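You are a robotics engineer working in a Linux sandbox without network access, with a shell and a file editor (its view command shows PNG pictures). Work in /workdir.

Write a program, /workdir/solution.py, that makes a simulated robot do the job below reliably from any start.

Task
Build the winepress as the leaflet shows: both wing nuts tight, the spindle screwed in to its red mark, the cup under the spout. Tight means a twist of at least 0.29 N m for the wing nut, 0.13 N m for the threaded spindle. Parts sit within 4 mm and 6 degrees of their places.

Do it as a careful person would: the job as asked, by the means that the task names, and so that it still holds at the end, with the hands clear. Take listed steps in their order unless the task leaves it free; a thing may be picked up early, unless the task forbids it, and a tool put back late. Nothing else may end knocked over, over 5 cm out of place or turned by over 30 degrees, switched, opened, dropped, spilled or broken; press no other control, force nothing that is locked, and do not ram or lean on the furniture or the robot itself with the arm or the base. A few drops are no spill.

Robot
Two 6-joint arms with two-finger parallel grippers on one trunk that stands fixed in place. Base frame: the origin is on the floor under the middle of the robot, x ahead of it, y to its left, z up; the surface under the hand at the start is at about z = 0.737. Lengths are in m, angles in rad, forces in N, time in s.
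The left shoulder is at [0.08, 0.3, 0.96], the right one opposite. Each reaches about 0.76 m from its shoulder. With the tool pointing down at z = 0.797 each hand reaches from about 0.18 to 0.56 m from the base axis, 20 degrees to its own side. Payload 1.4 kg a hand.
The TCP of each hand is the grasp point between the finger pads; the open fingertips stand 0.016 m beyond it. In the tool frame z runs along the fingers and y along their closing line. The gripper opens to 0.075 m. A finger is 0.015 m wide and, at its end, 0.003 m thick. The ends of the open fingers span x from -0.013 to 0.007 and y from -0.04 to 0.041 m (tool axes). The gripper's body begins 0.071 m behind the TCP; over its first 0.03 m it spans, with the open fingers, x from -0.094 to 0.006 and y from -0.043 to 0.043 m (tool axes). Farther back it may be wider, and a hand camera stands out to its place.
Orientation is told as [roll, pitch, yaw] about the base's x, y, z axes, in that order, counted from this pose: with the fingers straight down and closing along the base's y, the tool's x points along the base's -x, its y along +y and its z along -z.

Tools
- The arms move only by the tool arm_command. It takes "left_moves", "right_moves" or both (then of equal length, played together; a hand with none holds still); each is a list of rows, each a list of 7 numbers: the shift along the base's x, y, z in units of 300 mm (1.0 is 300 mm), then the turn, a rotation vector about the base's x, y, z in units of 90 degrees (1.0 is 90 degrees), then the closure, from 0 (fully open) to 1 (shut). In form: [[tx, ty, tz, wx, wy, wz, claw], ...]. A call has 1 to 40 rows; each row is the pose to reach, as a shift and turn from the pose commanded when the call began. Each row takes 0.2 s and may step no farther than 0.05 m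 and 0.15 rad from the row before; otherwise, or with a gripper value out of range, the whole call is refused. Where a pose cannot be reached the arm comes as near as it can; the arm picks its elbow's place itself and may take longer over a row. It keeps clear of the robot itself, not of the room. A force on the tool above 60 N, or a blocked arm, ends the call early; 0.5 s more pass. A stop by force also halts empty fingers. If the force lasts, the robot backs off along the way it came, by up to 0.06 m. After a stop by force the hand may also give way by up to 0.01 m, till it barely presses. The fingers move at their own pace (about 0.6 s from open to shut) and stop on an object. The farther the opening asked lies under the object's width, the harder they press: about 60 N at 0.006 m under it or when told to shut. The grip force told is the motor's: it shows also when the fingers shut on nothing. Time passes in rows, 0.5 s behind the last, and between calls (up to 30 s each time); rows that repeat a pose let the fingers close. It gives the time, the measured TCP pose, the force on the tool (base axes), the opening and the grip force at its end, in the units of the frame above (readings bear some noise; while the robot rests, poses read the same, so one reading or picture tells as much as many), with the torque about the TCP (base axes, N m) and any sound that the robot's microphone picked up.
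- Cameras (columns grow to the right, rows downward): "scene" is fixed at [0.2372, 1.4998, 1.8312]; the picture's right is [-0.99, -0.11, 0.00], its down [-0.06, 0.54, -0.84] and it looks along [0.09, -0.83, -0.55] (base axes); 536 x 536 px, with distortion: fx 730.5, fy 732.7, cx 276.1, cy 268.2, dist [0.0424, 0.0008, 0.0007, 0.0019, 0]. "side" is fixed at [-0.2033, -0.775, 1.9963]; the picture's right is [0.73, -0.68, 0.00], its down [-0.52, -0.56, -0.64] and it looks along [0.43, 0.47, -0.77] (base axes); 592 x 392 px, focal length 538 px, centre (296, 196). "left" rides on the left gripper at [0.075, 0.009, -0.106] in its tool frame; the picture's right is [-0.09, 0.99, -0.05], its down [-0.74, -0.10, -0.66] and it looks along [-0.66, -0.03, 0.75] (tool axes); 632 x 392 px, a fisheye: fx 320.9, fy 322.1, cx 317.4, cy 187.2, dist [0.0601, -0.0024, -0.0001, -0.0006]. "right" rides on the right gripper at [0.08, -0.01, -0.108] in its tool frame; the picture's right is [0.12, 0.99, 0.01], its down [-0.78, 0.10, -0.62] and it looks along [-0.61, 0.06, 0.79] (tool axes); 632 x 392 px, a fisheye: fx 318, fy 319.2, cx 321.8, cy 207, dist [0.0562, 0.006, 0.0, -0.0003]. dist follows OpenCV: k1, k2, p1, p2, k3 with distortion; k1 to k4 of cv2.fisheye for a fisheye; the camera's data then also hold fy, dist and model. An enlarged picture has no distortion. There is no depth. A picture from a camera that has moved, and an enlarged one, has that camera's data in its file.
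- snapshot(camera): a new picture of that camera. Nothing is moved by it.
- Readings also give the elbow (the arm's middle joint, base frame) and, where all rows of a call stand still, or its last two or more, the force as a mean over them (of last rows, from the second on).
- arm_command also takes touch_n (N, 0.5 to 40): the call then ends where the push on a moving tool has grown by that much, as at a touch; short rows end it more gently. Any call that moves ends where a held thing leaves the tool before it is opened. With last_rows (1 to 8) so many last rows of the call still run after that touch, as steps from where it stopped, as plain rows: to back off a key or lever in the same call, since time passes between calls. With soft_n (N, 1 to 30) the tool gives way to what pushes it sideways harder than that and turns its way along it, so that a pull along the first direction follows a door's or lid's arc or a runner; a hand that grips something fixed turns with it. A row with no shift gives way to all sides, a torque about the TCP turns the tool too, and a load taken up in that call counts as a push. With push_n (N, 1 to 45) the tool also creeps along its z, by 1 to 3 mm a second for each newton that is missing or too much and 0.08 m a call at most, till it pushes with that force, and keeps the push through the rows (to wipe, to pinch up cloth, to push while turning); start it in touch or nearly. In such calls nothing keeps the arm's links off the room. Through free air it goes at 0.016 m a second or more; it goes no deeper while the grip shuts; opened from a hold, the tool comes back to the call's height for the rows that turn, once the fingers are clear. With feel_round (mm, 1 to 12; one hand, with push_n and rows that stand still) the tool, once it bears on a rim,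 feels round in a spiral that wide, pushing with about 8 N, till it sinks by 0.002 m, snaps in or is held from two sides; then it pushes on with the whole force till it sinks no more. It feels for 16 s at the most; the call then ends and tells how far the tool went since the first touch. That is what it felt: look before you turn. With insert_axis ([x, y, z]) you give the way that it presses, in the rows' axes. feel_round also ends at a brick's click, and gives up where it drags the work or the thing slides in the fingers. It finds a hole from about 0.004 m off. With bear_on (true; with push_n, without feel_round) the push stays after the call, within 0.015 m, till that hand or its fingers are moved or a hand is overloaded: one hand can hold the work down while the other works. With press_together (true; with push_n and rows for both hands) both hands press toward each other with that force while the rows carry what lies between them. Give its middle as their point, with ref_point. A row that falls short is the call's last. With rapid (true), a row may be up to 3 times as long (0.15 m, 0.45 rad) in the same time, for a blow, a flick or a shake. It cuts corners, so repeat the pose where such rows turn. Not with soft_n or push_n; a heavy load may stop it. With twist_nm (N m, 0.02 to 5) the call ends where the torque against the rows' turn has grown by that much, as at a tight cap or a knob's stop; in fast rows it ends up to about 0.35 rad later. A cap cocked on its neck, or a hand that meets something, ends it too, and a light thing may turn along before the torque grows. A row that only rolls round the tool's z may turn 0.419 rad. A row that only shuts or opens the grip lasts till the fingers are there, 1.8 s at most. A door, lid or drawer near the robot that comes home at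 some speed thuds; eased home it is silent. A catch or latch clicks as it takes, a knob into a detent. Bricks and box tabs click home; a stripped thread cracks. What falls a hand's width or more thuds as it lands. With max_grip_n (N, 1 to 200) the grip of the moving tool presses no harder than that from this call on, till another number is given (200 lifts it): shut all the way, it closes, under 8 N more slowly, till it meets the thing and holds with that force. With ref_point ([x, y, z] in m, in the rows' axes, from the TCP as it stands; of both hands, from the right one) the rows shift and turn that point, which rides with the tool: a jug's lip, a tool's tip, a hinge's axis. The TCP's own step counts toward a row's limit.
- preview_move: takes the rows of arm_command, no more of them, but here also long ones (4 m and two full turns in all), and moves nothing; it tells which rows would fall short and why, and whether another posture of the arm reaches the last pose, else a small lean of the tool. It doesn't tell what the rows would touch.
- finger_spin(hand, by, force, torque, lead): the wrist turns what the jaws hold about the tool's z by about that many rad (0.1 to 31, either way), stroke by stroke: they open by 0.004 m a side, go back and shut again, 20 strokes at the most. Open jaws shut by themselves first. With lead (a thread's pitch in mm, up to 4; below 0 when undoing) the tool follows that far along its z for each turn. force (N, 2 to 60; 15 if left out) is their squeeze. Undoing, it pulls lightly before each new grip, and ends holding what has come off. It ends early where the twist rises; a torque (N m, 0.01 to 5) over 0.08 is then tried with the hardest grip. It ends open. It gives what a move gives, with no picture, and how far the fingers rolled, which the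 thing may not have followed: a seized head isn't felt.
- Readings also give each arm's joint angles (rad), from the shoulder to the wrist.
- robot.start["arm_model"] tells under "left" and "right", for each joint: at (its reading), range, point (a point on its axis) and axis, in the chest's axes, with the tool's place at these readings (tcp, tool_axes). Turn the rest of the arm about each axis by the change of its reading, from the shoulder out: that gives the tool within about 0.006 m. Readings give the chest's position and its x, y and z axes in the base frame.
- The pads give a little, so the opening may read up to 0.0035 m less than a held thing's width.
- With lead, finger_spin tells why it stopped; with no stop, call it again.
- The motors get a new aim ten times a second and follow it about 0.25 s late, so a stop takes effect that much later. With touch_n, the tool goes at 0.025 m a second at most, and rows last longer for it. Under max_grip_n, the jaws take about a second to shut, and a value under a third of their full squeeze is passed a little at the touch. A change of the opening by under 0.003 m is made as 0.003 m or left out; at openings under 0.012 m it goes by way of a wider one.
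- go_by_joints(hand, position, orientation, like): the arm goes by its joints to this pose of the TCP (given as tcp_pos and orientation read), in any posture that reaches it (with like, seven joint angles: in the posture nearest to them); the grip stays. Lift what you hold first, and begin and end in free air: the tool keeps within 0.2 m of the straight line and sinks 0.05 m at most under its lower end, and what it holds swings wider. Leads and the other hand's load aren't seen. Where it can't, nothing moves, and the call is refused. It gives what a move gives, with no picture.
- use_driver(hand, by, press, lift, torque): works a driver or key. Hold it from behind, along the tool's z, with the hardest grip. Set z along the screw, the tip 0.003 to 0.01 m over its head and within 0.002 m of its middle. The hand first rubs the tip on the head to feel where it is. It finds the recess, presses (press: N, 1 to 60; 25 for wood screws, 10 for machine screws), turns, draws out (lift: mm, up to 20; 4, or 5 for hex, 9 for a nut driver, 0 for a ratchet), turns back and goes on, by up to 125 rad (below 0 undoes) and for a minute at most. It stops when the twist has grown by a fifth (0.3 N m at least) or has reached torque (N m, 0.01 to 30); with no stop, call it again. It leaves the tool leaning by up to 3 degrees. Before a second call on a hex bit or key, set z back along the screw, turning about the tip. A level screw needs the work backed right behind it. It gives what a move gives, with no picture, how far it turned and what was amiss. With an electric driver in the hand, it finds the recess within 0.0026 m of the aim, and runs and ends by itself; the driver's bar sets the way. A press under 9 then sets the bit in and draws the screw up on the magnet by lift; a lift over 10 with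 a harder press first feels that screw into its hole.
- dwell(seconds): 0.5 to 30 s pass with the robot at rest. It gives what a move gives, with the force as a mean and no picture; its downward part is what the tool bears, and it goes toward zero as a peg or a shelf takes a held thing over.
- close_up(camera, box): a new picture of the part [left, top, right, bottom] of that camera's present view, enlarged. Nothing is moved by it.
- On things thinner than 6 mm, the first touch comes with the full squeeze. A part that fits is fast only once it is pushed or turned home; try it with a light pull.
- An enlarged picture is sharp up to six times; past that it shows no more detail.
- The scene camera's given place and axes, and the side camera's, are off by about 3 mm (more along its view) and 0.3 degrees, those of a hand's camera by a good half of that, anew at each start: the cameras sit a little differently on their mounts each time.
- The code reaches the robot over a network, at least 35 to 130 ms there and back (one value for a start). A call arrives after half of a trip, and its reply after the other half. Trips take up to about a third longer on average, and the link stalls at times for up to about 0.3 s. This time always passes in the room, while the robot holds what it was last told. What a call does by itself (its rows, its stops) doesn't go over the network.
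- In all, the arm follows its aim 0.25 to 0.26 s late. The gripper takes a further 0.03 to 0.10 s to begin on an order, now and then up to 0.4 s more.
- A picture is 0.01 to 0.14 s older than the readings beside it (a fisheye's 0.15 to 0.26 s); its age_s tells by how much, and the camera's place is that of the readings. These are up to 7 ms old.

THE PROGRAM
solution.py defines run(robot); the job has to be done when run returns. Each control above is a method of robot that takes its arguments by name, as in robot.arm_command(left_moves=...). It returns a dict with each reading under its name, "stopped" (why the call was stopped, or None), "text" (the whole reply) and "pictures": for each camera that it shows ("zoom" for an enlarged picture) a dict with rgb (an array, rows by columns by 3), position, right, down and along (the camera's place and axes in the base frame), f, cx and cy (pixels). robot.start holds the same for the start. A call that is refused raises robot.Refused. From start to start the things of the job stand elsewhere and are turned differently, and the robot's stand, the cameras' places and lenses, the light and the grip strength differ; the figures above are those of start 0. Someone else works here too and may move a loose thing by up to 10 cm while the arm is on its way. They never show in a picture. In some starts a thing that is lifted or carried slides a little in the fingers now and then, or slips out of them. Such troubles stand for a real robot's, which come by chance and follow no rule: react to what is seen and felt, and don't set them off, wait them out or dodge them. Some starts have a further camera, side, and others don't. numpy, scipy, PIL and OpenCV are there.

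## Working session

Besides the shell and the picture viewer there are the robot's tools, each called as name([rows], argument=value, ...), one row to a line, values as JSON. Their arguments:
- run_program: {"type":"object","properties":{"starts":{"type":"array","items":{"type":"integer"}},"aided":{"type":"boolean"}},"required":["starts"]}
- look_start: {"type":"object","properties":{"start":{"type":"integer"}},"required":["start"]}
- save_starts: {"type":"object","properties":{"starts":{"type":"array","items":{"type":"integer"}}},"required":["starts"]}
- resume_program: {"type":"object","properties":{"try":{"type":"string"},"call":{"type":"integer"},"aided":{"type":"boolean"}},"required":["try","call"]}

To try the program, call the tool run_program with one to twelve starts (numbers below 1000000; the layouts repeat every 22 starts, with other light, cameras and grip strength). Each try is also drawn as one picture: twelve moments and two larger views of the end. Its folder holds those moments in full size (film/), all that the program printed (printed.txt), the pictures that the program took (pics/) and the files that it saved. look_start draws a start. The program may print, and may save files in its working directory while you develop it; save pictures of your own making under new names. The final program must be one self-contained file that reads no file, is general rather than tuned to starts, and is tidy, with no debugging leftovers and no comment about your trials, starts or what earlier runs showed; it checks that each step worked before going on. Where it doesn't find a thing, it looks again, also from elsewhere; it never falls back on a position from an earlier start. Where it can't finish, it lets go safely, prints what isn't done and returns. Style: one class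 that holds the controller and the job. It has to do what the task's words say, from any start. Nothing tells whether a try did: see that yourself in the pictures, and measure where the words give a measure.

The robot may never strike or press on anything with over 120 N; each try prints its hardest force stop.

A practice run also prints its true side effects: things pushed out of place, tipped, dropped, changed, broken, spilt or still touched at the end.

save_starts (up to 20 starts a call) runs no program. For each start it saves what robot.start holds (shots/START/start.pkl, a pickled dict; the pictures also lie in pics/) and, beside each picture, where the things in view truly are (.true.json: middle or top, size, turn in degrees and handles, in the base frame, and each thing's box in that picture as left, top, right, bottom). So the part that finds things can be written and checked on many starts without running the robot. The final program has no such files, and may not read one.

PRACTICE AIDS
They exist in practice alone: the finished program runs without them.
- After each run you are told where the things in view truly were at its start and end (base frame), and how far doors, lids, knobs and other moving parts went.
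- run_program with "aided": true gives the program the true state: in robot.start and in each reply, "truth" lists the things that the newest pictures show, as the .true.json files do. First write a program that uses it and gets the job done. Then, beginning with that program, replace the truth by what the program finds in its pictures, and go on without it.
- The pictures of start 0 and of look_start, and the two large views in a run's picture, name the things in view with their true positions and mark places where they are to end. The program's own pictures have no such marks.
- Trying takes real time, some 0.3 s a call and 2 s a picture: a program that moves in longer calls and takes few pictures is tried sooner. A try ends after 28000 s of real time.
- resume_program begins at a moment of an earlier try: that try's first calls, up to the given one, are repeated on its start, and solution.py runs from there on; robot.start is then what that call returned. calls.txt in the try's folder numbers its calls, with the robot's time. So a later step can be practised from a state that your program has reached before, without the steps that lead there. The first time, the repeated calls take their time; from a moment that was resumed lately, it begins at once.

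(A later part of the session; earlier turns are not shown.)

```bash
cd /workdir && cat src/60_seeing.py src/70_handling.py
```

```text
    # ------------------------------------------------------------ finding things

    @property
    def scene(self):
        return self.things + [self.table]

    def place_views(self, shots, reads):
        """Fits each of the survey's (arm, view) shots to the press on its own; returns the views that show it."""
        press, good = self.press, []
        shown = [len(patches(view, [press], self.scene)[0]) / norm(view.eye - press.at) for _, view in shots]
        beliefs = [(arm.errors, arm.doubt, arm.read) for arm in self.arms]
        for k in list(np.argsort(shown)[::-1]) * 2:
            arm, view = shots[k]
            if view not in good:
                arm.stand_at(reads[k])
                hand, wide = view.carrier, arm.hand_doubt() + spread(7, 1)
                hand.local = arm.hand.pose
                score = align([view], [press], hand, wide, self.scene, 9)
                if score > 0.4 and matched(fit([(view, press)], [hand], [wide], self.scene, 0.012)[0]) > 0.42:
                    good.append(view)
                    arm.learn(hand.local, spread(6, 0.7))
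        for arm, (errors, doubt, read) in zip(self.arms, beliefs):
            arm.believe(errors, doubt)
            arm.stand_at(read)
        return good

    def register(self, shots):
        """Finds the press in the survey's shots, and with it the table, the kit's size and the arms' errors."""
        views = [view for _, view in shots]
        hands = [view.carrier for view in views]
        reads = [hand.local for hand in hands]
        chart = Chart(views, self.table.at[2], [])
        chart.open = np.all(np.abs(chart.places[..., :2] - [0.52, 0]) < [0.25, 0.33], -1)
        for _, guess in chart.guesses("press", 0, MM, 8):
            self.press.local = guess
            for hand, read in zip(hands, reads):
                hand.local = read
            good = self.place_views(shots, reads)
            if len(good) >= len(views) / 2:
                break
            self.note("no press at", guess[:3, 3], len(good))
        else:
            raise Failed("the press was not found")
        joints = [arm.inverse(read) for (arm, _), read in zip(shots, reads)]
        priors = [(arm.errors.copy(), arm.doubt.copy()) for arm in self.arms]
        for reach in (0.006, 0.005, 0.003):
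            rows = [np.vstack([owner.influence(angles)[:, 6:] * (owner is arm) for (owner, _), angles in zip(shots, joints)])
                    for arm in self.arms]
            doubt = block_diag(*[spread(1.2, 0.3)] * len(views)) + sum(
                some @ prior[6:, 6:] @ some.T for some, (_, prior) in zip(rows, priors))
            back = sum(some @ (mean - arm.errors)[6:] for some, (mean, _), arm in zip(rows, priors, self.arms))
            believed = [arm.place(angles) for (arm, _), angles in zip(shots, joints)]
            outlines, _ = fit([(view, self.press) for view in good], [self.press] + hands,
                              [spread(30, [0.03, 0.03, 5]), doubt], self.scene, reach,
                              [self.press.local] + believed, np.r_[np.zeros(6), back, 0], 0.05, [self.press])
            seen = np.concatenate([offset(start, hand.local) for start, hand in zip(believed, hands)]) - back
            for arm, some, (mean, prior) in zip(self.arms, rows, priors):
                gain = prior[:, 6:] @ some.T @ np.linalg.inv(doubt + block_diag(*[spread(1, 0.2)] * len(views)))
                arm.believe(mean + gain @ seen, prior - 0.985 * gain @ some @ prior[6:])
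        self.scale = self.press.scale
        self.note("press", len(good), self.press.at.round(3).tolist(), round(self.scale / MM, 3))

    def best_views(self, views, body, count=3):
        """The views that show most of a body from nearest by."""
        shown = [len(Outline(view, body, view.sees(self.scene + [body]), 150)) / norm(view.eye - body.middle) for view in views]
        return [views[k] for k in np.argsort(shown)[::-1][:count] if shown[k] > 0.3 * max(shown)]

    def find(self, name, views, chart):
        """Looks for a part in the open cells of a chart; returns how well the best guess fits, and the part."""
        results = [(0.0, None)]
        guesses = [guess for tipped in TIPPED.get(name, [0]) for guess in chart.guesses(name, tipped, self.scale, 6)]
        for _, guess in sorted(guesses, key=lambda guess: -guess[0])[:8]:
            part = Body(name, SHAPES[name], guess, scale=self.scale)
            near, scene = self.best_views(views, part), self.scene + [part]
            colours = align(near, [part], part, level_spread(part, 5, min(25, 0.6 / part.radius)), scene, 5)
            if colours > max(0.3, results[0][0] - 0.7):
                outlines, _ = fit([(view, part) for view in near], [part], [level_spread(part, 4, 8)], scene, 0.005)
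                results.append((colours + matched(outlines), part))
                results.sort(key=lambda result: -result[0])
            if results[0][0] > 1.3:
                break
        self.note(name, *[round(r[0], 2) for r in results[:-1] if r is results[0] or norm(r[1].at - results[0][1].at) > 0.03][:2], end="; ")
        return results[0]

    def chart(self, views):
        """A chart of the table top within reach, less the things that are known."""
        chart = Chart(views, self.table.at[2], self.things)
        places = carry(inv(self.press.pose), chart.places)[..., :2]
        chart.erase(np.any((places < self.bounds[0]) | (places > self.bounds[1]), -1))
        chart.open &= np.min([norm((chart.places - arm.base)[..., :2], axis=-1) for arm in self.arms], 0) < 0.82
        for thing in self.things:
            chart.erase(chart.under(thing, 0.004))
        return chart

    def take_stock(self, views):
        """Finds the table top and all that lies on it."""
        top = carry(inv(self.press.pose), Chart(views, self.table.at[2], self.things).top())[:, :2]
        (front, right), (back, left) = np.percentile(top, [0.2, 99.8], axis=0)
        self.bounds = np.array([[front, min(right, -left)], [back, max(left, -right)]])
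        self.table.shape = Shape([box("green", *self.bounds.T / MM, (-30, 0))])
        for names in (["leaflet", "full rack", "foot ring", "top ring", "beam", "plate"], ["block", "cup", "wing nut", "wing nut", "spindle"]):
            chart = self.chart(views)
            for name in names:
                score, part = self.find(name, views, chart)
                if part:
                    self.things.append(part)
                    chart.erase(chart.under(part, 0.008))

    def true_mount(self, arm, views):
        """Corrects the camera's place on the hand by where it shows the fingers, open at the start and shut in the views."""
        fingers, start = Body("fingers"), self.robot.start
        pictures = [(start["pictures"][arm.name], start[arm.name + "_width"])] + [(view.picture, arm.opening) for view in views]
        pairs = [(View(picture, Body("camera"), arm.mount), Body("jaws", Shape(finger_solids(opening / MM)), parent=fingers))
                 for picture, opening in pictures]
        fit(pairs, [fingers], [spread(2, 0.1)], [], 0.005)
        arm.mount = inv(fingers.local) @ arm.mount
        for view in views + [arm.camera]:
            view.mount = arm.mount

    def survey(self):
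        """Looks over the table with both hands' cameras."""
        for arm in self.arms:
            arm.claw = claw_for(0.004)
            self.slide(arm, shifted(arm.hand.pose, 0.07 * UP), 0.03)
            self.rest(arm, 0.4)
        shots = []
        for arm in self.arms:
            for swing, shoulder, elbow in ((0.4, 0, 1.66), (-0.15, 0, 1.66), (-0.75, 0.1, 1.45), (-0.5, 0.65, 0.7),
                                           (0.15, 0.65, 0.75)):
                self.travel(arm, np.array([arm.side * swing, shoulder, elbow, *self.REST[3:]]))
                shots.append((arm, View(self.shoot(arm).picture, Body("hand", arm.hand.shape, arm.read), arm.mount)))
            self.rest(arm)
            self.true_mount(arm, [view for owner, view in shots if owner is arm])
        self.register(shots)
        self.take_stock([view for _, view in shots])
        rack = self.named("full rack")[0]
        rack.name, rack.shape = "rack", SHAPES["rack"]
        self.things += [Body("stave", SHAPES["stave"], pose(self.scale * np.array(place)), rack, self.scale)
                        for place in RACK_PLACES]

    def named(self, name):
        return [thing for thing in self.things if thing.name == name]

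    # ------------------------------------------------------------ looking closely

    def shoot(self, arm, about=None, radius=0.0):
        """A new view from an arm's camera, enlarged to a ball about a point if one is given."""
        if about is None:
            picture = self.robot.snapshot(camera=arm.name)["pictures"][arm.name]
        else:
            lens = arm.camera
            half = np.clip(lens.focal[0] * radius / norm(about - lens.eye), 55, 190)
            middle = np.clip(lens.project(about), half, lens.size - half)
            picture = self.robot.close_up(camera=arm.name, box=[*map(float, np.r_[middle - half, middle + half])])
            picture = picture["pictures"]["zoom"]
        return View(picture, arm.hand, arm.mount)

    def look(self, views, doubts, marks=(), reach=0.005):
        """Fits the hands, and the bodies within their doubts, to fresh views; the marks stand fast. Returns the outlines."""
        hands = [arm.hand for arm in self.arms]
        outlines, left = fit([(view, body) for view in views for body in [*doubts, *marks]], hands + list(doubts),
                             [arm.hand_doubt() for arm in self.arms] + list(doubts.values()), self.scene + hands, reach)
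        for arm, block in zip(self.arms, (slice(0, 6), slice(6, 12))):
            arm.learn(arm.hand.local, left=left[block, block])
        return outlines

    def get_bearings(self, arm):
        """Finds anew where the hand is, from a full view of the press."""
        view, wide = self.shoot(arm), arm.hand_doubt() + spread(3, 0.7)
        align([view], [self.press], arm.hand, wide, self.scene, 6)
        outlines, left = fit([(view, self.press)], [arm.hand], [wide], self.scene, 0.006)
        if matched(outlines) > 0.35:
            arm.learn(arm.hand.local, left[:6, :6])
        arm.loosen(1.0)
    # ------------------------------------------------------------ taking hold of parts

    def ways_to_hold(self, part, frames, seated=False, among=None):
        """For each arm and grip that can handle the part if it stands at one of the frames: the least strain, and where."""
        found, saved = {}, (part.parent, part.local)
        for frame, symmetry in itertools.product(frames, symmetries(part.name)):
            part.parent, part.local = None, frame @ symmetry
            stages = [self.staging(part.name, frame) if seated else shifted(frame, 0.025 * UP), frame]
            if seated and part.name in THREADS:
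                stages += [frame @ turn(z=-FIRST_TURN)]
            for arm, grip in itertools.product(self.arms, GRIPS[part.name]) if among is None else among:
                tools = [shifted(stage @ symmetry @ grip.tool(self.scale), seated * grip.above * MM * UP * (stage is frame))
                         for stage in stages]
                strain = self.strain(arm, tools, grip.opening(self.scale, 3)) + grip.cost
                if strain < found.get((arm, grip), [math.inf])[0]:
                    found[arm, grip] = strain, part.local
        part.parent, part.local = saved
        return found

    def staging(self, name, frame):
        """The pose from which a part goes to its seat: above it, or for the cup in front of the spout."""
        return frame @ pose(np.array([-24 * (name == "cup"), 0, ENTRY[name] + 10]) * self.scale)

    def plan(self, parts, ends):
        """The easiest (strain, arm, grip, part, its pose, goal) that takes one of the parts to one of the ends."""
        plans = [(strain + ends[way][0], *way, part, frame, ends[way][1]) for part in parts
                 for way, (strain, frame) in self.ways_to_hold(part, [part.pose], among=ends).items()]
        return min(plans, key=lambda plan: plan[0], default=(math.inf,))

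    def free_spots(self, part):
        """Poses, in random order, in which the part could lie on the table with room around it."""
        flat = part.pose.copy()
        flat[:3, 3] -= [*part.middle[:2], part.point(part.shape.corners)[:, 2].min()]
        points = np.c_[self.random.uniform(self.bounds[0] + 0.035, [0.1, self.bounds[1, 1]], (1500, 2)), np.zeros(1500)]
        for point in carry(self.press.pose, points):
            frame = pose(point) @ turn(z=self.random.uniform(0, 2 * PI)) @ flat
            skin = part.skin(frame)
            if (abs(point[1]) < 0.5 and carry(inv(self.press.pose), skin)[:, 0].min() > self.bounds[0, 0]
                    and self.gaps(np.c_[skin, 0 * skin[:, 0]], [part, self.table]).min() > 0.018):
                yield frame

    def stopover(self, part, ends):
        """A plan that lays the part down where it can be taken up in a way that serves one of the ends."""
        starts, plans = self.ways_to_hold(part, [part.pose]), []
        for spot in itertools.islice(self.free_spots(part), 150 * bool(starts and ends)):
            first, second = [sorted(ways, key=lambda way: ways[way][0] * self.random.uniform(0.6, 1))[:6] for ways in (starts, ends)]
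            onward = [strain + ends[way][0] for way, (strain, _) in self.ways_to_hold(part, [spot], among=second).items()]
            for way, (strain, goal) in self.ways_to_hold(part, [spot], among=first * bool(onward)).items():
                cost = strain + starts[way][0] + min(onward) + norm(spot[:3, 3] - part.at)
                plans.append((cost, *way, part, starts[way][1], goal))
            if len(plans) > 30:
                break
        return min(plans, key=lambda plan: plan[0], default=(math.inf,))

    def in_hand(self, arm, loose=1.0):
        """Covariance of the held part's pose between the fingers."""
        return spread(np.array([2, 1.5, 2]) * loose, np.array([1.5, 4, 1.5]) * loose, inv(arm.held.local) @ pose(0.008 * UP))

    def pick(self, arm, grip, part, frame):
        """Takes a part up and sees how it sits in the hand."""
        part.local = part.local @ inv(part.pose) @ frame
        tool = grip.tool(self.scale)
        back = unit(UP - (part.pose @ tool)[:3, 2])
        self.open(arm, grip.opening(self.scale))
        self.travel(arm, shifted(part.pose @ tool, 0.05 * back))
        view = self.shoot(arm)
        align([view], [part], part, level_spread(part, 5, 6), self.scene, 5)
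        if matched(self.look([view], {part: level_spread(part, 5, 5)}, [self.press]), part) < 0.4:
            raise Failed(f"the {part.name} is not where it was")
        self.settle(arm, shifted(part.pose @ tool, 0.025 * back), 2 * MM, 1)
        self.look([self.shoot(arm)], {part: level_spread(part, 2, 3)}, [self.press], 0.003)
        spare = self.table.distance(carry(part.pose @ tool, arm.hand.shape.corners * MM)).min()
        self.settle(arm, shifted(part.pose @ tool, -np.clip(spare - 0.3 * MM, 0, grip.sink * MM) * UP), 1.2 * MM, 3)
        local = inv(arm.hand.pose) @ part.pose
        self.open(arm, grip.width * self.scale - 0.01)
        self.note("closed", round(arm.opening / MM, 1), round(grip.width * self.scale / MM, 1), tw(offset(arm.hand.pose, part.pose @ tool)))
        if not -4.5 * MM < arm.opening - grip.width * self.scale < 3 * MM:
            raise Failed(f"the {part.name} is not properly between the fingers")
        part.parent, part.local, arm.held, arm.grip = arm.hand, local, part, grip
        self.slide(arm, shifted(arm.hand.pose, 0.03 * UP), 0.007)
        outlines = self.look([self.shoot(arm)], {part: self.in_hand(arm)}, reach=0.008)
        self.note("in hand", tw(offset(np.eye(4), part.local @ tool)))
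        if matched(outlines, part) < 0.3:
            raise Failed(f"the {part.name} is not seen in the hand")

    def hand_for(self, arm, frame):
        """The hand's pose that puts the held part at the frame."""
        return frame @ inv(arm.held.local)

    def release(self, arm, spare=4):
        """Lets go of the held part and backs off."""
        arm.held.attach(None)
        arm.held = None
        self.open(arm, arm.grip.opening(self.scale, spare))
        self.slide(arm, shifted(arm.hand.pose, 0.025 * unit(UP - arm.hand.pose[:3, 2])), 0.008)

    def watch(self, arm, points, tool):
        """Places the other arm's camera to see the points while this arm's hand is at the pose."""
        other, middle, best = self.other(arm), np.mean(points, 0), (-math.inf, None)
        working, now = arm.balls(arm.solve(tool), arm.opening), arm.balls(arm.joints, arm.opening)
        own = unit((tool @ arm.mount)[:3, 3] - middle)
        squint = math.atan2(-other.mount[0, 2], other.mount[2, 2]) - 20 * DEG
        poses = [other.hand.pose]
        for azimuth, dip, far in itertools.product(range(0, 121, 15), (18, 30, 42, 54), (0.32, 0.38)):
            azimuth *= -other.side * DEG
            turned = tool_pose((0, 0, 0), azimuth, (90 - dip) * DEG - squint)
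            eye = middle - far * tool_pose((0, 0, 0), azimuth, (90 - dip) * DEG)[:3, 2]
            poses.append(shifted(turned, eye - carry(turned, other.mount[:3, 3])))
        for hand in poses:
            camera, strain = hand @ other.mount, self.strain(other, [hand], other.opening)
            local, rays = carry(inv(camera), points), unit(points - camera[:3, 3])
            if strain < math.inf:
                scene = [thing for thing in self.things if thing is not arm.held] + [Body("hand", other.hand.shape, hand)]
                seen = cast(scene, camera[:3, 3], rays)[0] > norm(local, axis=1) - 0.012
                seen &= other.camera.inside(other.camera.lens(local), 15)
                seen &= np.all(norm(np.cross(rays[:, None], working[:, :3] - camera[:3, 3]), axis=-1) > working[:, 3], 1)
                joints = other.solve(hand)
                apart = min(other.apart(np.r_[working, now], joints) - 0.09,
                            self.gaps(other.balls(joints, other.opening)).min(), 0.03)
                score = (3 * seen.mean() + norm(np.cross(own, rays[0])) - 0.3 * strain + 60 * apart
                         - 2 * norm(local[0]) + 0.5 * (hand is poses[0]))
                best = max(best, (score, hand), key=lambda entry: entry[0])
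        if best[1] is not poses[0]:
            self.travel(other, best[1])
            self.get_bearings(other)

    # ------------------------------------------------------------ putting parts in place

    def inspect(self, arm, about, radius, doubts, reach=0.004):
        """Fits parts at the press to enlarged views from both hands."""
        views = [self.shoot(arm, about, radius), self.shoot(self.other(arm), about, radius)]
        marks = [self.press] + [thing for thing in self.things if thing.parent is self.press and thing not in doubts]
        return self.look(views, doubts, marks, reach)

    def line_up(self, arm, seat, height, radius, within):
        """Brings the held part, by sight, to a height over a seat."""
        part, base = arm.held, seat.parent
        for attempt in range(6):
            doubts = {part: self.in_hand(arm, 0.25 if attempt else 0.6)}
            if base is not self.press:
                doubts[base] = level_spread(base, 0.5, 0.3, 0.05)
            self.inspect(arm, (seat.at + part.middle) / 2, radius, doubts, 0.003 if attempt else 0.006)
            goal = shifted(seat.pose, height * UP)
            error = offset(part.pose, goal)
            self.note("line up", tw(error))
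            if math.hypot(*error[:2], 0.4 * error[2], 0.5 * part.radius * norm(error[3:])) < within * (1 + 0.15 * attempt):
                return
            self.settle(arm, self.hand_for(arm, goal), 0.8 * within)
```

```bash
cd /workdir && cat src/00_head.py src/20_parts.py src/40_arm.py
```

```text
"""Builds the winepress."""
import functools
import itertools
import math

import cv2
import numpy as np
from numpy.linalg import norm
from scipy.linalg import block_diag
from scipy.spatial.transform import Rotation

PI, DEG, MM = math.pi, math.pi / 180, 1e-3
UP = np.array([0.0, 0.0, 1.0])

# Typical colours of the materials; None where it depends on what lies behind.
COLOURS = {"unknown": None, "steel": (125, 125, 118), "green": (105, 140, 102), "red": (160, 50, 52),
           "mark": (205, 45, 35), "beech": (190, 145, 85), "rack": (170, 120, 65), "board": (150, 112, 58),
           "cream": (205, 200, 175), "enamel": (125, 125, 122), "brass": (165, 120, 30), "black": (42, 42, 40),
           "paper": (215, 208, 200), "dark": (60, 60, 58)}
PAINT = {name: index for index, name in enumerate(COLOURS)}
# ---------------------------------------------------------------- the kit (in millimetres, at its nominal size)

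BOARD_TOP, TRAY_TOP, SHOULDER, STUD_TOP, POST_Y, CUP_X = 11.5, 61.8, 185.0, 211.5, 92.0, -122.0
SLOT_RADIUS, SLOT_FLOOR, FOOT_HEIGHT, STAVE_LENGTH = 56.0, 4.0, 18.0, 75.0
BEAM_HEIGHT, BUSH_TOP, RED_MARK, HANDLE_Z = 14.0, 24.0, 25.0, 94.0
RACK_PLACES = [(x, y, 6.0) for x in (-30, 30) for y in (-90, -45, 0, 45, 90)]
TOP_RIM, NO_RIMS = {"rims": (False, True)}, {"rims": (False, False)}


def press_shape():
    """Board, tray and posts. The origin is on the table, under the middle of the tray; the spout points to -x."""
    solids = [box("board", (-159.5, 93.8), 134.3, (0, BOARD_TOP)),
              rod("board", 26.3, (0, BOARD_TOP + 0.2), pose((CUP_X, 0, 0)), **TOP_RIM),
              rod("cream", 29.2, (0, BOARD_TOP + 0.1), pose((CUP_X, 0, 0)), **TOP_RIM),
              box("cream", 85, 125, (58, TRAY_TOP), rims=(True, False)),
              box("cream", (81.5, 85), 125, (TRAY_TOP, 70), **TOP_RIM),
              box("cream", (-105.8, -85), 11.2, (58, TRAY_TOP))]
    for side in (1, -1):
        post = pose((0, side * POST_Y, 0))
        solids += [box("cream", 85, (side * 121.5, side * 125), (TRAY_TOP, 70), **TOP_RIM),
                   box("cream", (-85, -81.5), (side * 11.2, side * 125), (TRAY_TOP, 70), **TOP_RIM),
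                   box("cream", (-105.8, -81.5), (side * 7.8, side * 11.2), (TRAY_TOP, 70), **TOP_RIM),
                   rod("steel", 10, (TRAY_TOP, 74), post, rims=(True, False)),
                   rod("steel", (10, 6), (74, 84), post, **NO_RIMS),
                   rod("steel", 6, (84, SHOULDER), post, **TOP_RIM),
                   rod("steel", 3.9, (SHOULDER, STUD_TOP), post, **TOP_RIM)]
        solids += [rod("mark", (11.5, 8), (BOARD_TOP, 58), pose((x, side * 105, 0))) for x in (65, -65)]
        solids += [rod("steel", 5.3, (BOARD_TOP, 15.3), pose((x, side * 120, 0)), **TOP_RIM) for x in (-145.2, -100.2)]
    return Shape(solids)


def slot_frame(index):
    """A slot's floor in the foot ring: x runs along the slot, y outward."""
    return turn(z=index * 36 * DEG) @ pose((0, SLOT_RADIUS, SLOT_FLOOR))


def foot_shape():
    solids = [rod("red", 68.6, (0, FOOT_HEIGHT))]
    for end in (1, -1):
        solids += [box("red", (end * 64, end * 100.7), (side * 11.1, side * 16.8), (0, 11.7)) for side in (1, -1)]
        solids.append(box("red", (end * 64, end * 81), 11.1, (0, 11.7)))
    slots = [box("red", 13.3, 5.3, (0, FOOT_HEIGHT - SLOT_FLOOR), slot_frame(k), **TOP_RIM) for k in range(10)]
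    return Shape(solids, [rod("red", 46.3, (0, FOOT_HEIGHT))] + slots)


def nut_shape():
    wing = [(6.5, 4), (14.2, 6), (20.8, 14), (20.8, 18.8), (18, 22), (13, 21.5), (6.5, 12)]
    wings = [Solid("brass", wing, wing, -2, 2, turn(z=angle) @ turn(x=PI / 2)) for angle in (0, PI)]
    return Shape([rod("brass", (8.8, 7), (0, 12.5))] + wings, [rod("brass", 4.1, (0, 12.5))])


def spindle_shape():
    return Shape([rod("steel", 5.85, (0, RED_MARK), rims=(True, False)), rod("mark", 6, (RED_MARK, 29.8)),
                  rod("steel", 5.85, (29.8, 85), **NO_RIMS), rod("steel", 10, (85, 101.3)),
                  rod("black", 5.8, (-28.2, 28.2), pose((0, 0, HANDLE_Z)) @ turn(y=PI / 2))])


SHAPES = {
    "press": press_shape(), "foot ring": foot_shape(), "wing nut": nut_shape(), "spindle": spindle_shape(),
    "stave": Shape([box("beech", 13, 5, (0.4, STAVE_LENGTH - 0.4))]),
    "rack": Shape([box("rack", 55, 112, (0, 20))]),
    "full rack": Shape([box("rack", 55, 112, (0, 20))]
                       + [box("beech", 13, 5, (0, STAVE_LENGTH), pose(place), **TOP_RIM) for place in RACK_PLACES]),
    "top ring": Shape([rod("red", 68.5, (0, 15.2))], [rod("red", 46.4, (0, 15.2))]),
    "plate": Shape([rod("beech", 43.9, (0, 15.5)), rod("steel", 12.9, (15.5, 58))]),
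    "beam": Shape([box("red", 107.9, 13.9, (0, 13.6)), rod("brass", 13.3, (13.6, 23.8))],
                  [rod("red", 7.6, (0, 23.8))] + [rod("red", 4.4, (0, 13.6), pose((x, 0, 0))) for x in (POST_Y, -POST_Y)]),
    "cup": Shape([rod("enamel", (23.9, 26), (0, 41.6))], [rod("enamel", 23.8, (3, 41.6), **TOP_RIM)]),
    "block": Shape([box("rack", 28, 28, (0, 36))]),
    "leaflet": Shape([Solid("paper", *[[(0, 0), (215, 0), (160, 278)]] * 2, -223, 223, turn(x=PI / 2))]),
    "table": Shape([box("green", (-260, 400), 640, (-30, 0))]),
    "trunk": Shape([box("dark", (-200, 110), 420, (-900, -70)), rod("dark", 50, (-70, 900))]),
}

# How far (degrees) a part's axis may be tipped as it lies on the table, and over how much of a turn to look for it.
TIPPED = {"wing nut": (98, 116, 0), "spindle": (87.3,), "stave": (90, 0), "block": (0, 90)}
PERIOD = {"press": PI / 2, "leaflet": PI / 2, "top ring": 0, "plate": 0, "cup": 0, "wing nut": 2 * PI, "spindle": 2 * PI}


def lying(name, tipped, scale):
    """The pose of a part that lies on the table with its middle over the origin."""
    frame = turn(x=tipped * DEG)
    middle = carry(frame, SHAPES[name].middle) * (name != "leaflet")
    return shifted(frame, -scale * np.r_[middle[:2], carry(frame, SHAPES[name].corners)[:, 2].min()])


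# ---------------------------------------------------------------- the gripper (in millimetres, tool axes)

# Sections of a finger: z, its span along x, and how far its inner and outer faces lie beyond the opening.
FINGER = [(16, -5, 4.9, 0, 2.9), (-9, -28, 5.2, 0.6, 7.1), (-42, -57.5, 5.6, 2.7, 20.2), (-54, -80, 5.8, 3.4, 24.8),
          (-66, -94, 6, 4, 26)]


def finger_solids(opening, sections=FINGER):
    solids = []
    for side in (1, -1):
        cuts = [rectangle((x0, x1), (side * (opening / 2 + inner), side * (opening / 2 + outer)))
                for _, x0, x1, inner, outer in sections]
        solids += [Solid("dark", cuts[k + 1], cuts[k], sections[k + 1][0], sections[k][0], rims=(False, k == 0))
                   for k in range(len(sections) - 1)]
    return solids


@functools.lru_cache(None)
def gripper_shape(opening):
    return Shape(finger_solids(opening) + [box("dark", (-94, 6), 43, (-87, -66)),
                                           rod("dark", 29, (-200, -87), pose((-44, 0, 0)))])


@functools.lru_cache(None)
def gripper_balls(opening):
    """Balls (x, y, z, radius; in metres) that fill the gripper."""
    balls, sections = [], np.array(FINGER[::-1])
    for z in (14.6, 10.5, 6, 0, -8, -18, -32, -52):
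        x0, x1, inner, outer = [np.interp(z, sections[:, 0], column) for column in sections[:, 1:].T]
        radius = (outer - inner) / 2
        balls += [(x, side * (opening / 2 + inner + radius), z, radius)
                  for x in np.linspace(x0 + radius, x1 - radius, 4) for side in (1, -1)]
    balls += [(x, y, -76, 14) for x in (-82, -56, -30, -6) for y in (-31, 0, 31)]
    balls += [(-44, 0, z, 32) for z in (-105, -140, -175)] + [(-78, 0, -100, 17)]
    return np.array(balls) * MM
# ---------------------------------------------------------------- one arm

TOOL_DOWN = np.diag([-1.0, 1.0, -1.0])
FULL_OPENING = 0.075


def tool_pose(at, azimuth, tilt):
    """A tool pose with a level closing line; the fingers lean from straight down toward the azimuth."""
    return pose(at, rot(azimuth * UP) @ rot([0, -tilt, 0]) @ TOOL_DOWN)


def claw_for(opening):
    return float(np.clip(1 - opening / FULL_OPENING, 0, 1))


def camera_pose(picture):
    axes = np.c_[picture["right"], picture["down"], picture["along"]]
    return pose(picture["position"], Rotation.from_matrix(axes).as_matrix())


class Arm:
    """Kinematics of an arm, and a running estimate of how its true hand differs from the readings.

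    Joint angles are (swing, shoulder, elbow, wrist pitch, wrist yaw, roll) as read, signed alike for both arms.
    The errors are the joints' backlash (6), their offsets (6), their sag (3), a shift of the whole arm (3) and
    the shift and turn of the camera on its bracket (6)."""

    LEAD, UPPER, FORE, CRANK, WRIST = 0.02, 0.264, 0.2523, 0.2402, 0.074
    TOOL = np.array([0.044, 0.0, 0.1662])
    HOME = np.array([0.0, 0.47, 1.615, 1.057, 0.0, 0.0])  # here the offsets leave the TCP's place true
    PLAY = np.array([0.0022, 0.0022, 0.0015, 0.004, 0.006, 0.006])
    FRICTION = np.array([0.001, 0.004, 0.0015, 0.011, 0.007, 0.009])  # how far each joint trails its command

    def __init__(self, name, start):
        self.name, self.side = name, 1 if name == "left" else -1
        model = start["arm_model"][name]
        self.base = np.array(start["chest position"]) + [*model["point"][0][:2], model["point"][1][2]]
        self.limits = np.delete(np.array(model["range"]), 2, 0) - np.array([0, 0, 0, 0, PI / 2, 0])[:, None]
        self.limits[0], self.limits[2, 0] = (-1.9, 1.9), self.CRANK + 0.12
        self.home = self.forward(self.HOME)
        self.home_motion = self.home[:3, :3] @ self.motions(self.HOME)[:3]
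        self.errors = np.r_[np.zeros(12), 0.0015, 0.004, 0.015, np.zeros(9)]
        self.doubt = np.diag(np.r_[self.PLAY, 0.007, 0.004, 0.018, 0.06, 0.025, 0.045, 0.003, 0.004, 0.01,
                                   0.001, 0.001, 0.002, [0.001] * 3, [0.003] * 3] ** 2)
        self.hand, self.held, self.grip = Body("hand", gripper_shape(75)), None, None
        self.aim = self.joints = self.inverse(self.reading(start))
        self.lead, self.droop, self.claw = np.zeros(6), np.array([0, -0.005, 0.018, -0.018, 0, 0]), 0.0
        self.command = self.forward(self.aim - self.droop)
        self.mount = inv(self.reading(start)) @ camera_pose(start["pictures"][name])
        self.camera = View(start["pictures"][name], self.hand, self.mount)
        self.update(start)

    def reading(self, reply):
        axes = Rotation.from_euler("xyz", reply[self.name + "_orientation"]).as_matrix() @ TOOL_DOWN
        return pose(reply[self.name + "_tcp_pos"], axes)

    def links(self, joints):
        """Shoulder, elbow, pitch joint and wrist centre; the wrist's axes; the tool's pose."""
        swing, shoulder, elbow, pitch, yaw, roll = joints
        out = np.array([math.cos(swing), math.sin(swing), 0])
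        points = [self.base + self.LEAD * out]
        for length, angle in ((self.UPPER, shoulder), (self.FORE, shoulder + elbow - self.CRANK),
                              (self.WRIST, shoulder + elbow + pitch)):
            points.append(points[-1] + length * (math.sin(angle) * out + math.cos(angle) * UP))
        wrist = rot(swing * UP) @ rot([0, shoulder + elbow + pitch, 0])
        axes = wrist @ rot([yaw, 0, 0]) @ rot(roll * UP)
        return points, wrist, pose(points[-1] + axes @ self.TOOL, axes)

    def forward(self, joints):
        """The tool's pose as it is read."""
        return self.links(joints)[2]

    def inverse(self, tool):
        """Joint angles for a tool pose as it is read, whatever the limits; if it is too far, the elbow bends back."""
        centre = tool[:3, 3] - tool[:3, :3] @ self.TOOL - self.base
        swing = heading(centre)
        axes = rot(-swing * UP) @ tool[:3, :3]
        lean = math.atan2(axes[0, 2], axes[2, 2]) % (2 * PI)
        out = norm(centre[:2]) - self.LEAD - self.WRIST * math.sin(lean)
        high = centre[2] - self.WRIST * math.cos(lean)
        cosine = (out ** 2 + high ** 2 - self.UPPER ** 2 - self.FORE ** 2) / (2 * self.UPPER * self.FORE)
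        bend = math.acos(max(-1.0, cosine)) if cosine < 1 else 1 - cosine
        shoulder = math.atan2(out, high) - math.atan2(self.FORE * math.sin(bend), self.UPPER + self.FORE * math.cos(bend))
        return np.array([swing, shoulder, bend + self.CRANK, lean - shoulder - bend - self.CRANK,
                         -math.asin(max(-1.0, min(1.0, axes[1, 2]))), math.atan2(axes[1, 0], axes[1, 1])])

    def slack(self, joints):
        """How far the joints are from their limits; negative if the pose is out of reach."""
        return min((joints - self.limits[:, 0]).min(), (self.limits[:, 1] - joints).min())

    def levers(self, joints):
        """How much of its greatest load shoulder, elbow and wrist pitch each bear."""
        angles = np.cumsum(joints[1:4]) - [0, self.CRANK, 0]
        lengths = [self.UPPER, self.FORE, self.WRIST + 0.04 * math.cos(joints[4])]
        return np.cumsum((lengths * np.sin(angles))[::-1])[::-1] / [0.4, 0.3, 0.11]

    def joint_errors(self, joints):
        return self.errors[:6] + self.errors[6:12] + np.r_[0, self.errors[12:15] * self.levers(joints), 0, 0]

    def place(self, joints):
        """Where the hand truly is at these joint angles."""
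        return shifted(self.forward(joints + self.joint_errors(joints)), self.shift) @ self.bracket

    def solve(self, true_pose):
        """The joint angles at which the hand truly is at this pose."""
        joints = self.inverse(shifted(true_pose @ inv(self.bracket), -self.shift))
        return joints - self.joint_errors(joints - self.errors[6:12])

    def commands(self, route):
        """The poses to command, a row each, so that the soft and sticky joints follow a route of joint angles."""
        poses = [self.command]
        for joints in route:
            self.lead, self.aim = np.clip(self.lead + 5 * (joints - self.aim), -self.FRICTION, self.FRICTION), joints
            poses += line(poses[-1], self.forward(np.clip(joints + self.lead - self.droop, *self.limits.T)), 0.048)
        return poses[1:]

    def trim(self, share):
        """Puts a share of the way that the joints are off their aim down to their droop."""
        miss = share * (self.joints - self.aim)
        self.droop, self.aim = self.droop + miss, self.aim + miss

    @property
    def lag(self):
        """From where the hand is to where it is meant to be."""
        return (self.forward(self.aim) - self.read)[:3, 3]

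    def motions(self, joints):
        """How each joint shifts and turns the hand, in the hand's axes."""
        points, wrist, tool = self.links(joints)
        axes = np.array([UP, wrist[:, 1], wrist[:, 1], wrist[:, 1], wrist[:, 0], tool[:3, 2]])
        arms = tool[:3, 3] - np.array([self.base, *points, points[3]])
        return np.r_[tool[:3, :3].T @ np.cross(axes, arms).T, tool[:3, :3].T @ axes.T]

    def influence(self, joints):
        """How each of the errors shifts and turns the hand, in the hand's axes."""
        truly = joints + self.joint_errors(joints)
        motions, shifts = self.motions(truly), np.r_[self.forward(truly)[:3, :3].T, np.zeros((3, 3))]
        return np.c_[motions, motions - shifts @ self.home_motion, motions[:, 1:4] * self.levers(joints), shifts, np.eye(6)]

    def hand_doubt(self):
        influence = self.influence(self.joints)
        return influence @ self.doubt @ influence.T

    def believe(self, errors, doubt):
        self.errors, self.doubt = errors, (doubt + doubt.T) / 2
        self.shift = errors[15:18] + (self.home - self.forward(self.HOME + errors[6:12]))[:3, 3]
        self.bracket = nudged(np.eye(4), errors[18:])
        self.hand.local = self.place(self.joints)

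    def loosen(self, kept):
        """Forgets all but a part of what is known about the backlash."""
        keep = np.r_[np.ones(6) * kept, np.ones(18)]
        fresh = np.diag((1 - keep ** 2) * np.r_[self.PLAY, np.zeros(18)] ** 2)
        self.believe(self.errors * keep, self.doubt * np.outer(keep, keep) + fresh)

    def update(self, reply):
        """Takes in the readings of a reply."""
        self.opening, self.force = reply[self.name + "_width"], np.array(reply[self.name + "_wrist_force"])
        self.hand.shape = gripper_shape(max(0, round(self.opening / MM)))
        self.stand_at(self.reading(reply))

    def stand_at(self, read):
        before, self.read, self.joints = self.joints, read, self.inverse(read)
        self.loosen(0.97 * np.exp(-np.abs(self.joints - before) / 0.25))

    def learn(self, seen_pose, noise=0.0, left=0.0):
        """Takes in the hand's pose as seen: either a measurement and its noise, or an estimate and the doubt left."""
        doubt = self.hand_doubt() + noise
        gain = self.doubt @ self.influence(self.joints).T @ np.linalg.inv(doubt)
        self.believe(self.errors + gain @ offset(self.place(self.joints), seen_pose),
                     self.doubt - gain @ (doubt - left) @ gain.T)

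    def paced(self, corners):
        """Joint angles along straight lines through the corners, a row apart, starting and ending gently."""
        fine = np.vstack([np.linspace(first, last, 7) for first, last in zip(corners, corners[1:])])
        tools = [self.forward(joints) for joints in fine]
        steps = np.array([offset(first, last) for first, last in zip(tools, tools[1:])])
        rows = np.r_[0, np.cumsum(np.maximum(norm(steps[:, :3], axis=1) / 0.036, norm(steps[:, 3:], axis=1) / 0.125))]
        marks = np.r_[0, np.cumsum([0.5] + [1] * int(rows[-1]) + [0.5])]
        return list(np.array([np.interp(marks / marks[-1] * rows[-1], rows, column) for column in fine.T]).T)

    def balls(self, joints, opening, load=None):
        """Balls (x, y, z, radius) that fill the arm from the elbow on, the gripper, its camera and its load."""
        (_, elbow, pitch, centre), wrist, tool = self.links(joints + self.joint_errors(joints))
        stalk = np.linspace([-0.012, 0, -0.12], self.mount[:3, 3] - 0.011 * self.mount[:3, 2], 9)
        hand = np.r_[gripper_balls(round(opening / MM)), np.c_[stalk, [0.007] * 8 + [0.017]]]
        if load is not None:
            hand = np.r_[hand, np.c_[load, np.zeros(len(load))]]
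        links = np.r_[np.linspace(elbow, pitch, 6), [centre - 0.06 * wrist[:, 0], (pitch + centre) / 2 - 0.04 * wrist[:, 0]]]
        middles = np.r_[carry(tool @ self.bracket, hand[:, :3]), links] + self.shift
        return np.c_[middles, np.r_[hand[:, 3], [0.055, 0.055] + [0.042] * 6]]

    def apart(self, balls, joints=None):
        """How near each set of balls comes to this arm."""
        own = self.balls(self.joints if joints is None else joints, self.opening)
        return np.min([norm(balls[..., :3] - ball[:3], axis=-1) - balls[..., 3] - ball[3]
                       for ball in np.r_[own[:2], own[own[:, 3] > 0.01]]], (0, -1))
```

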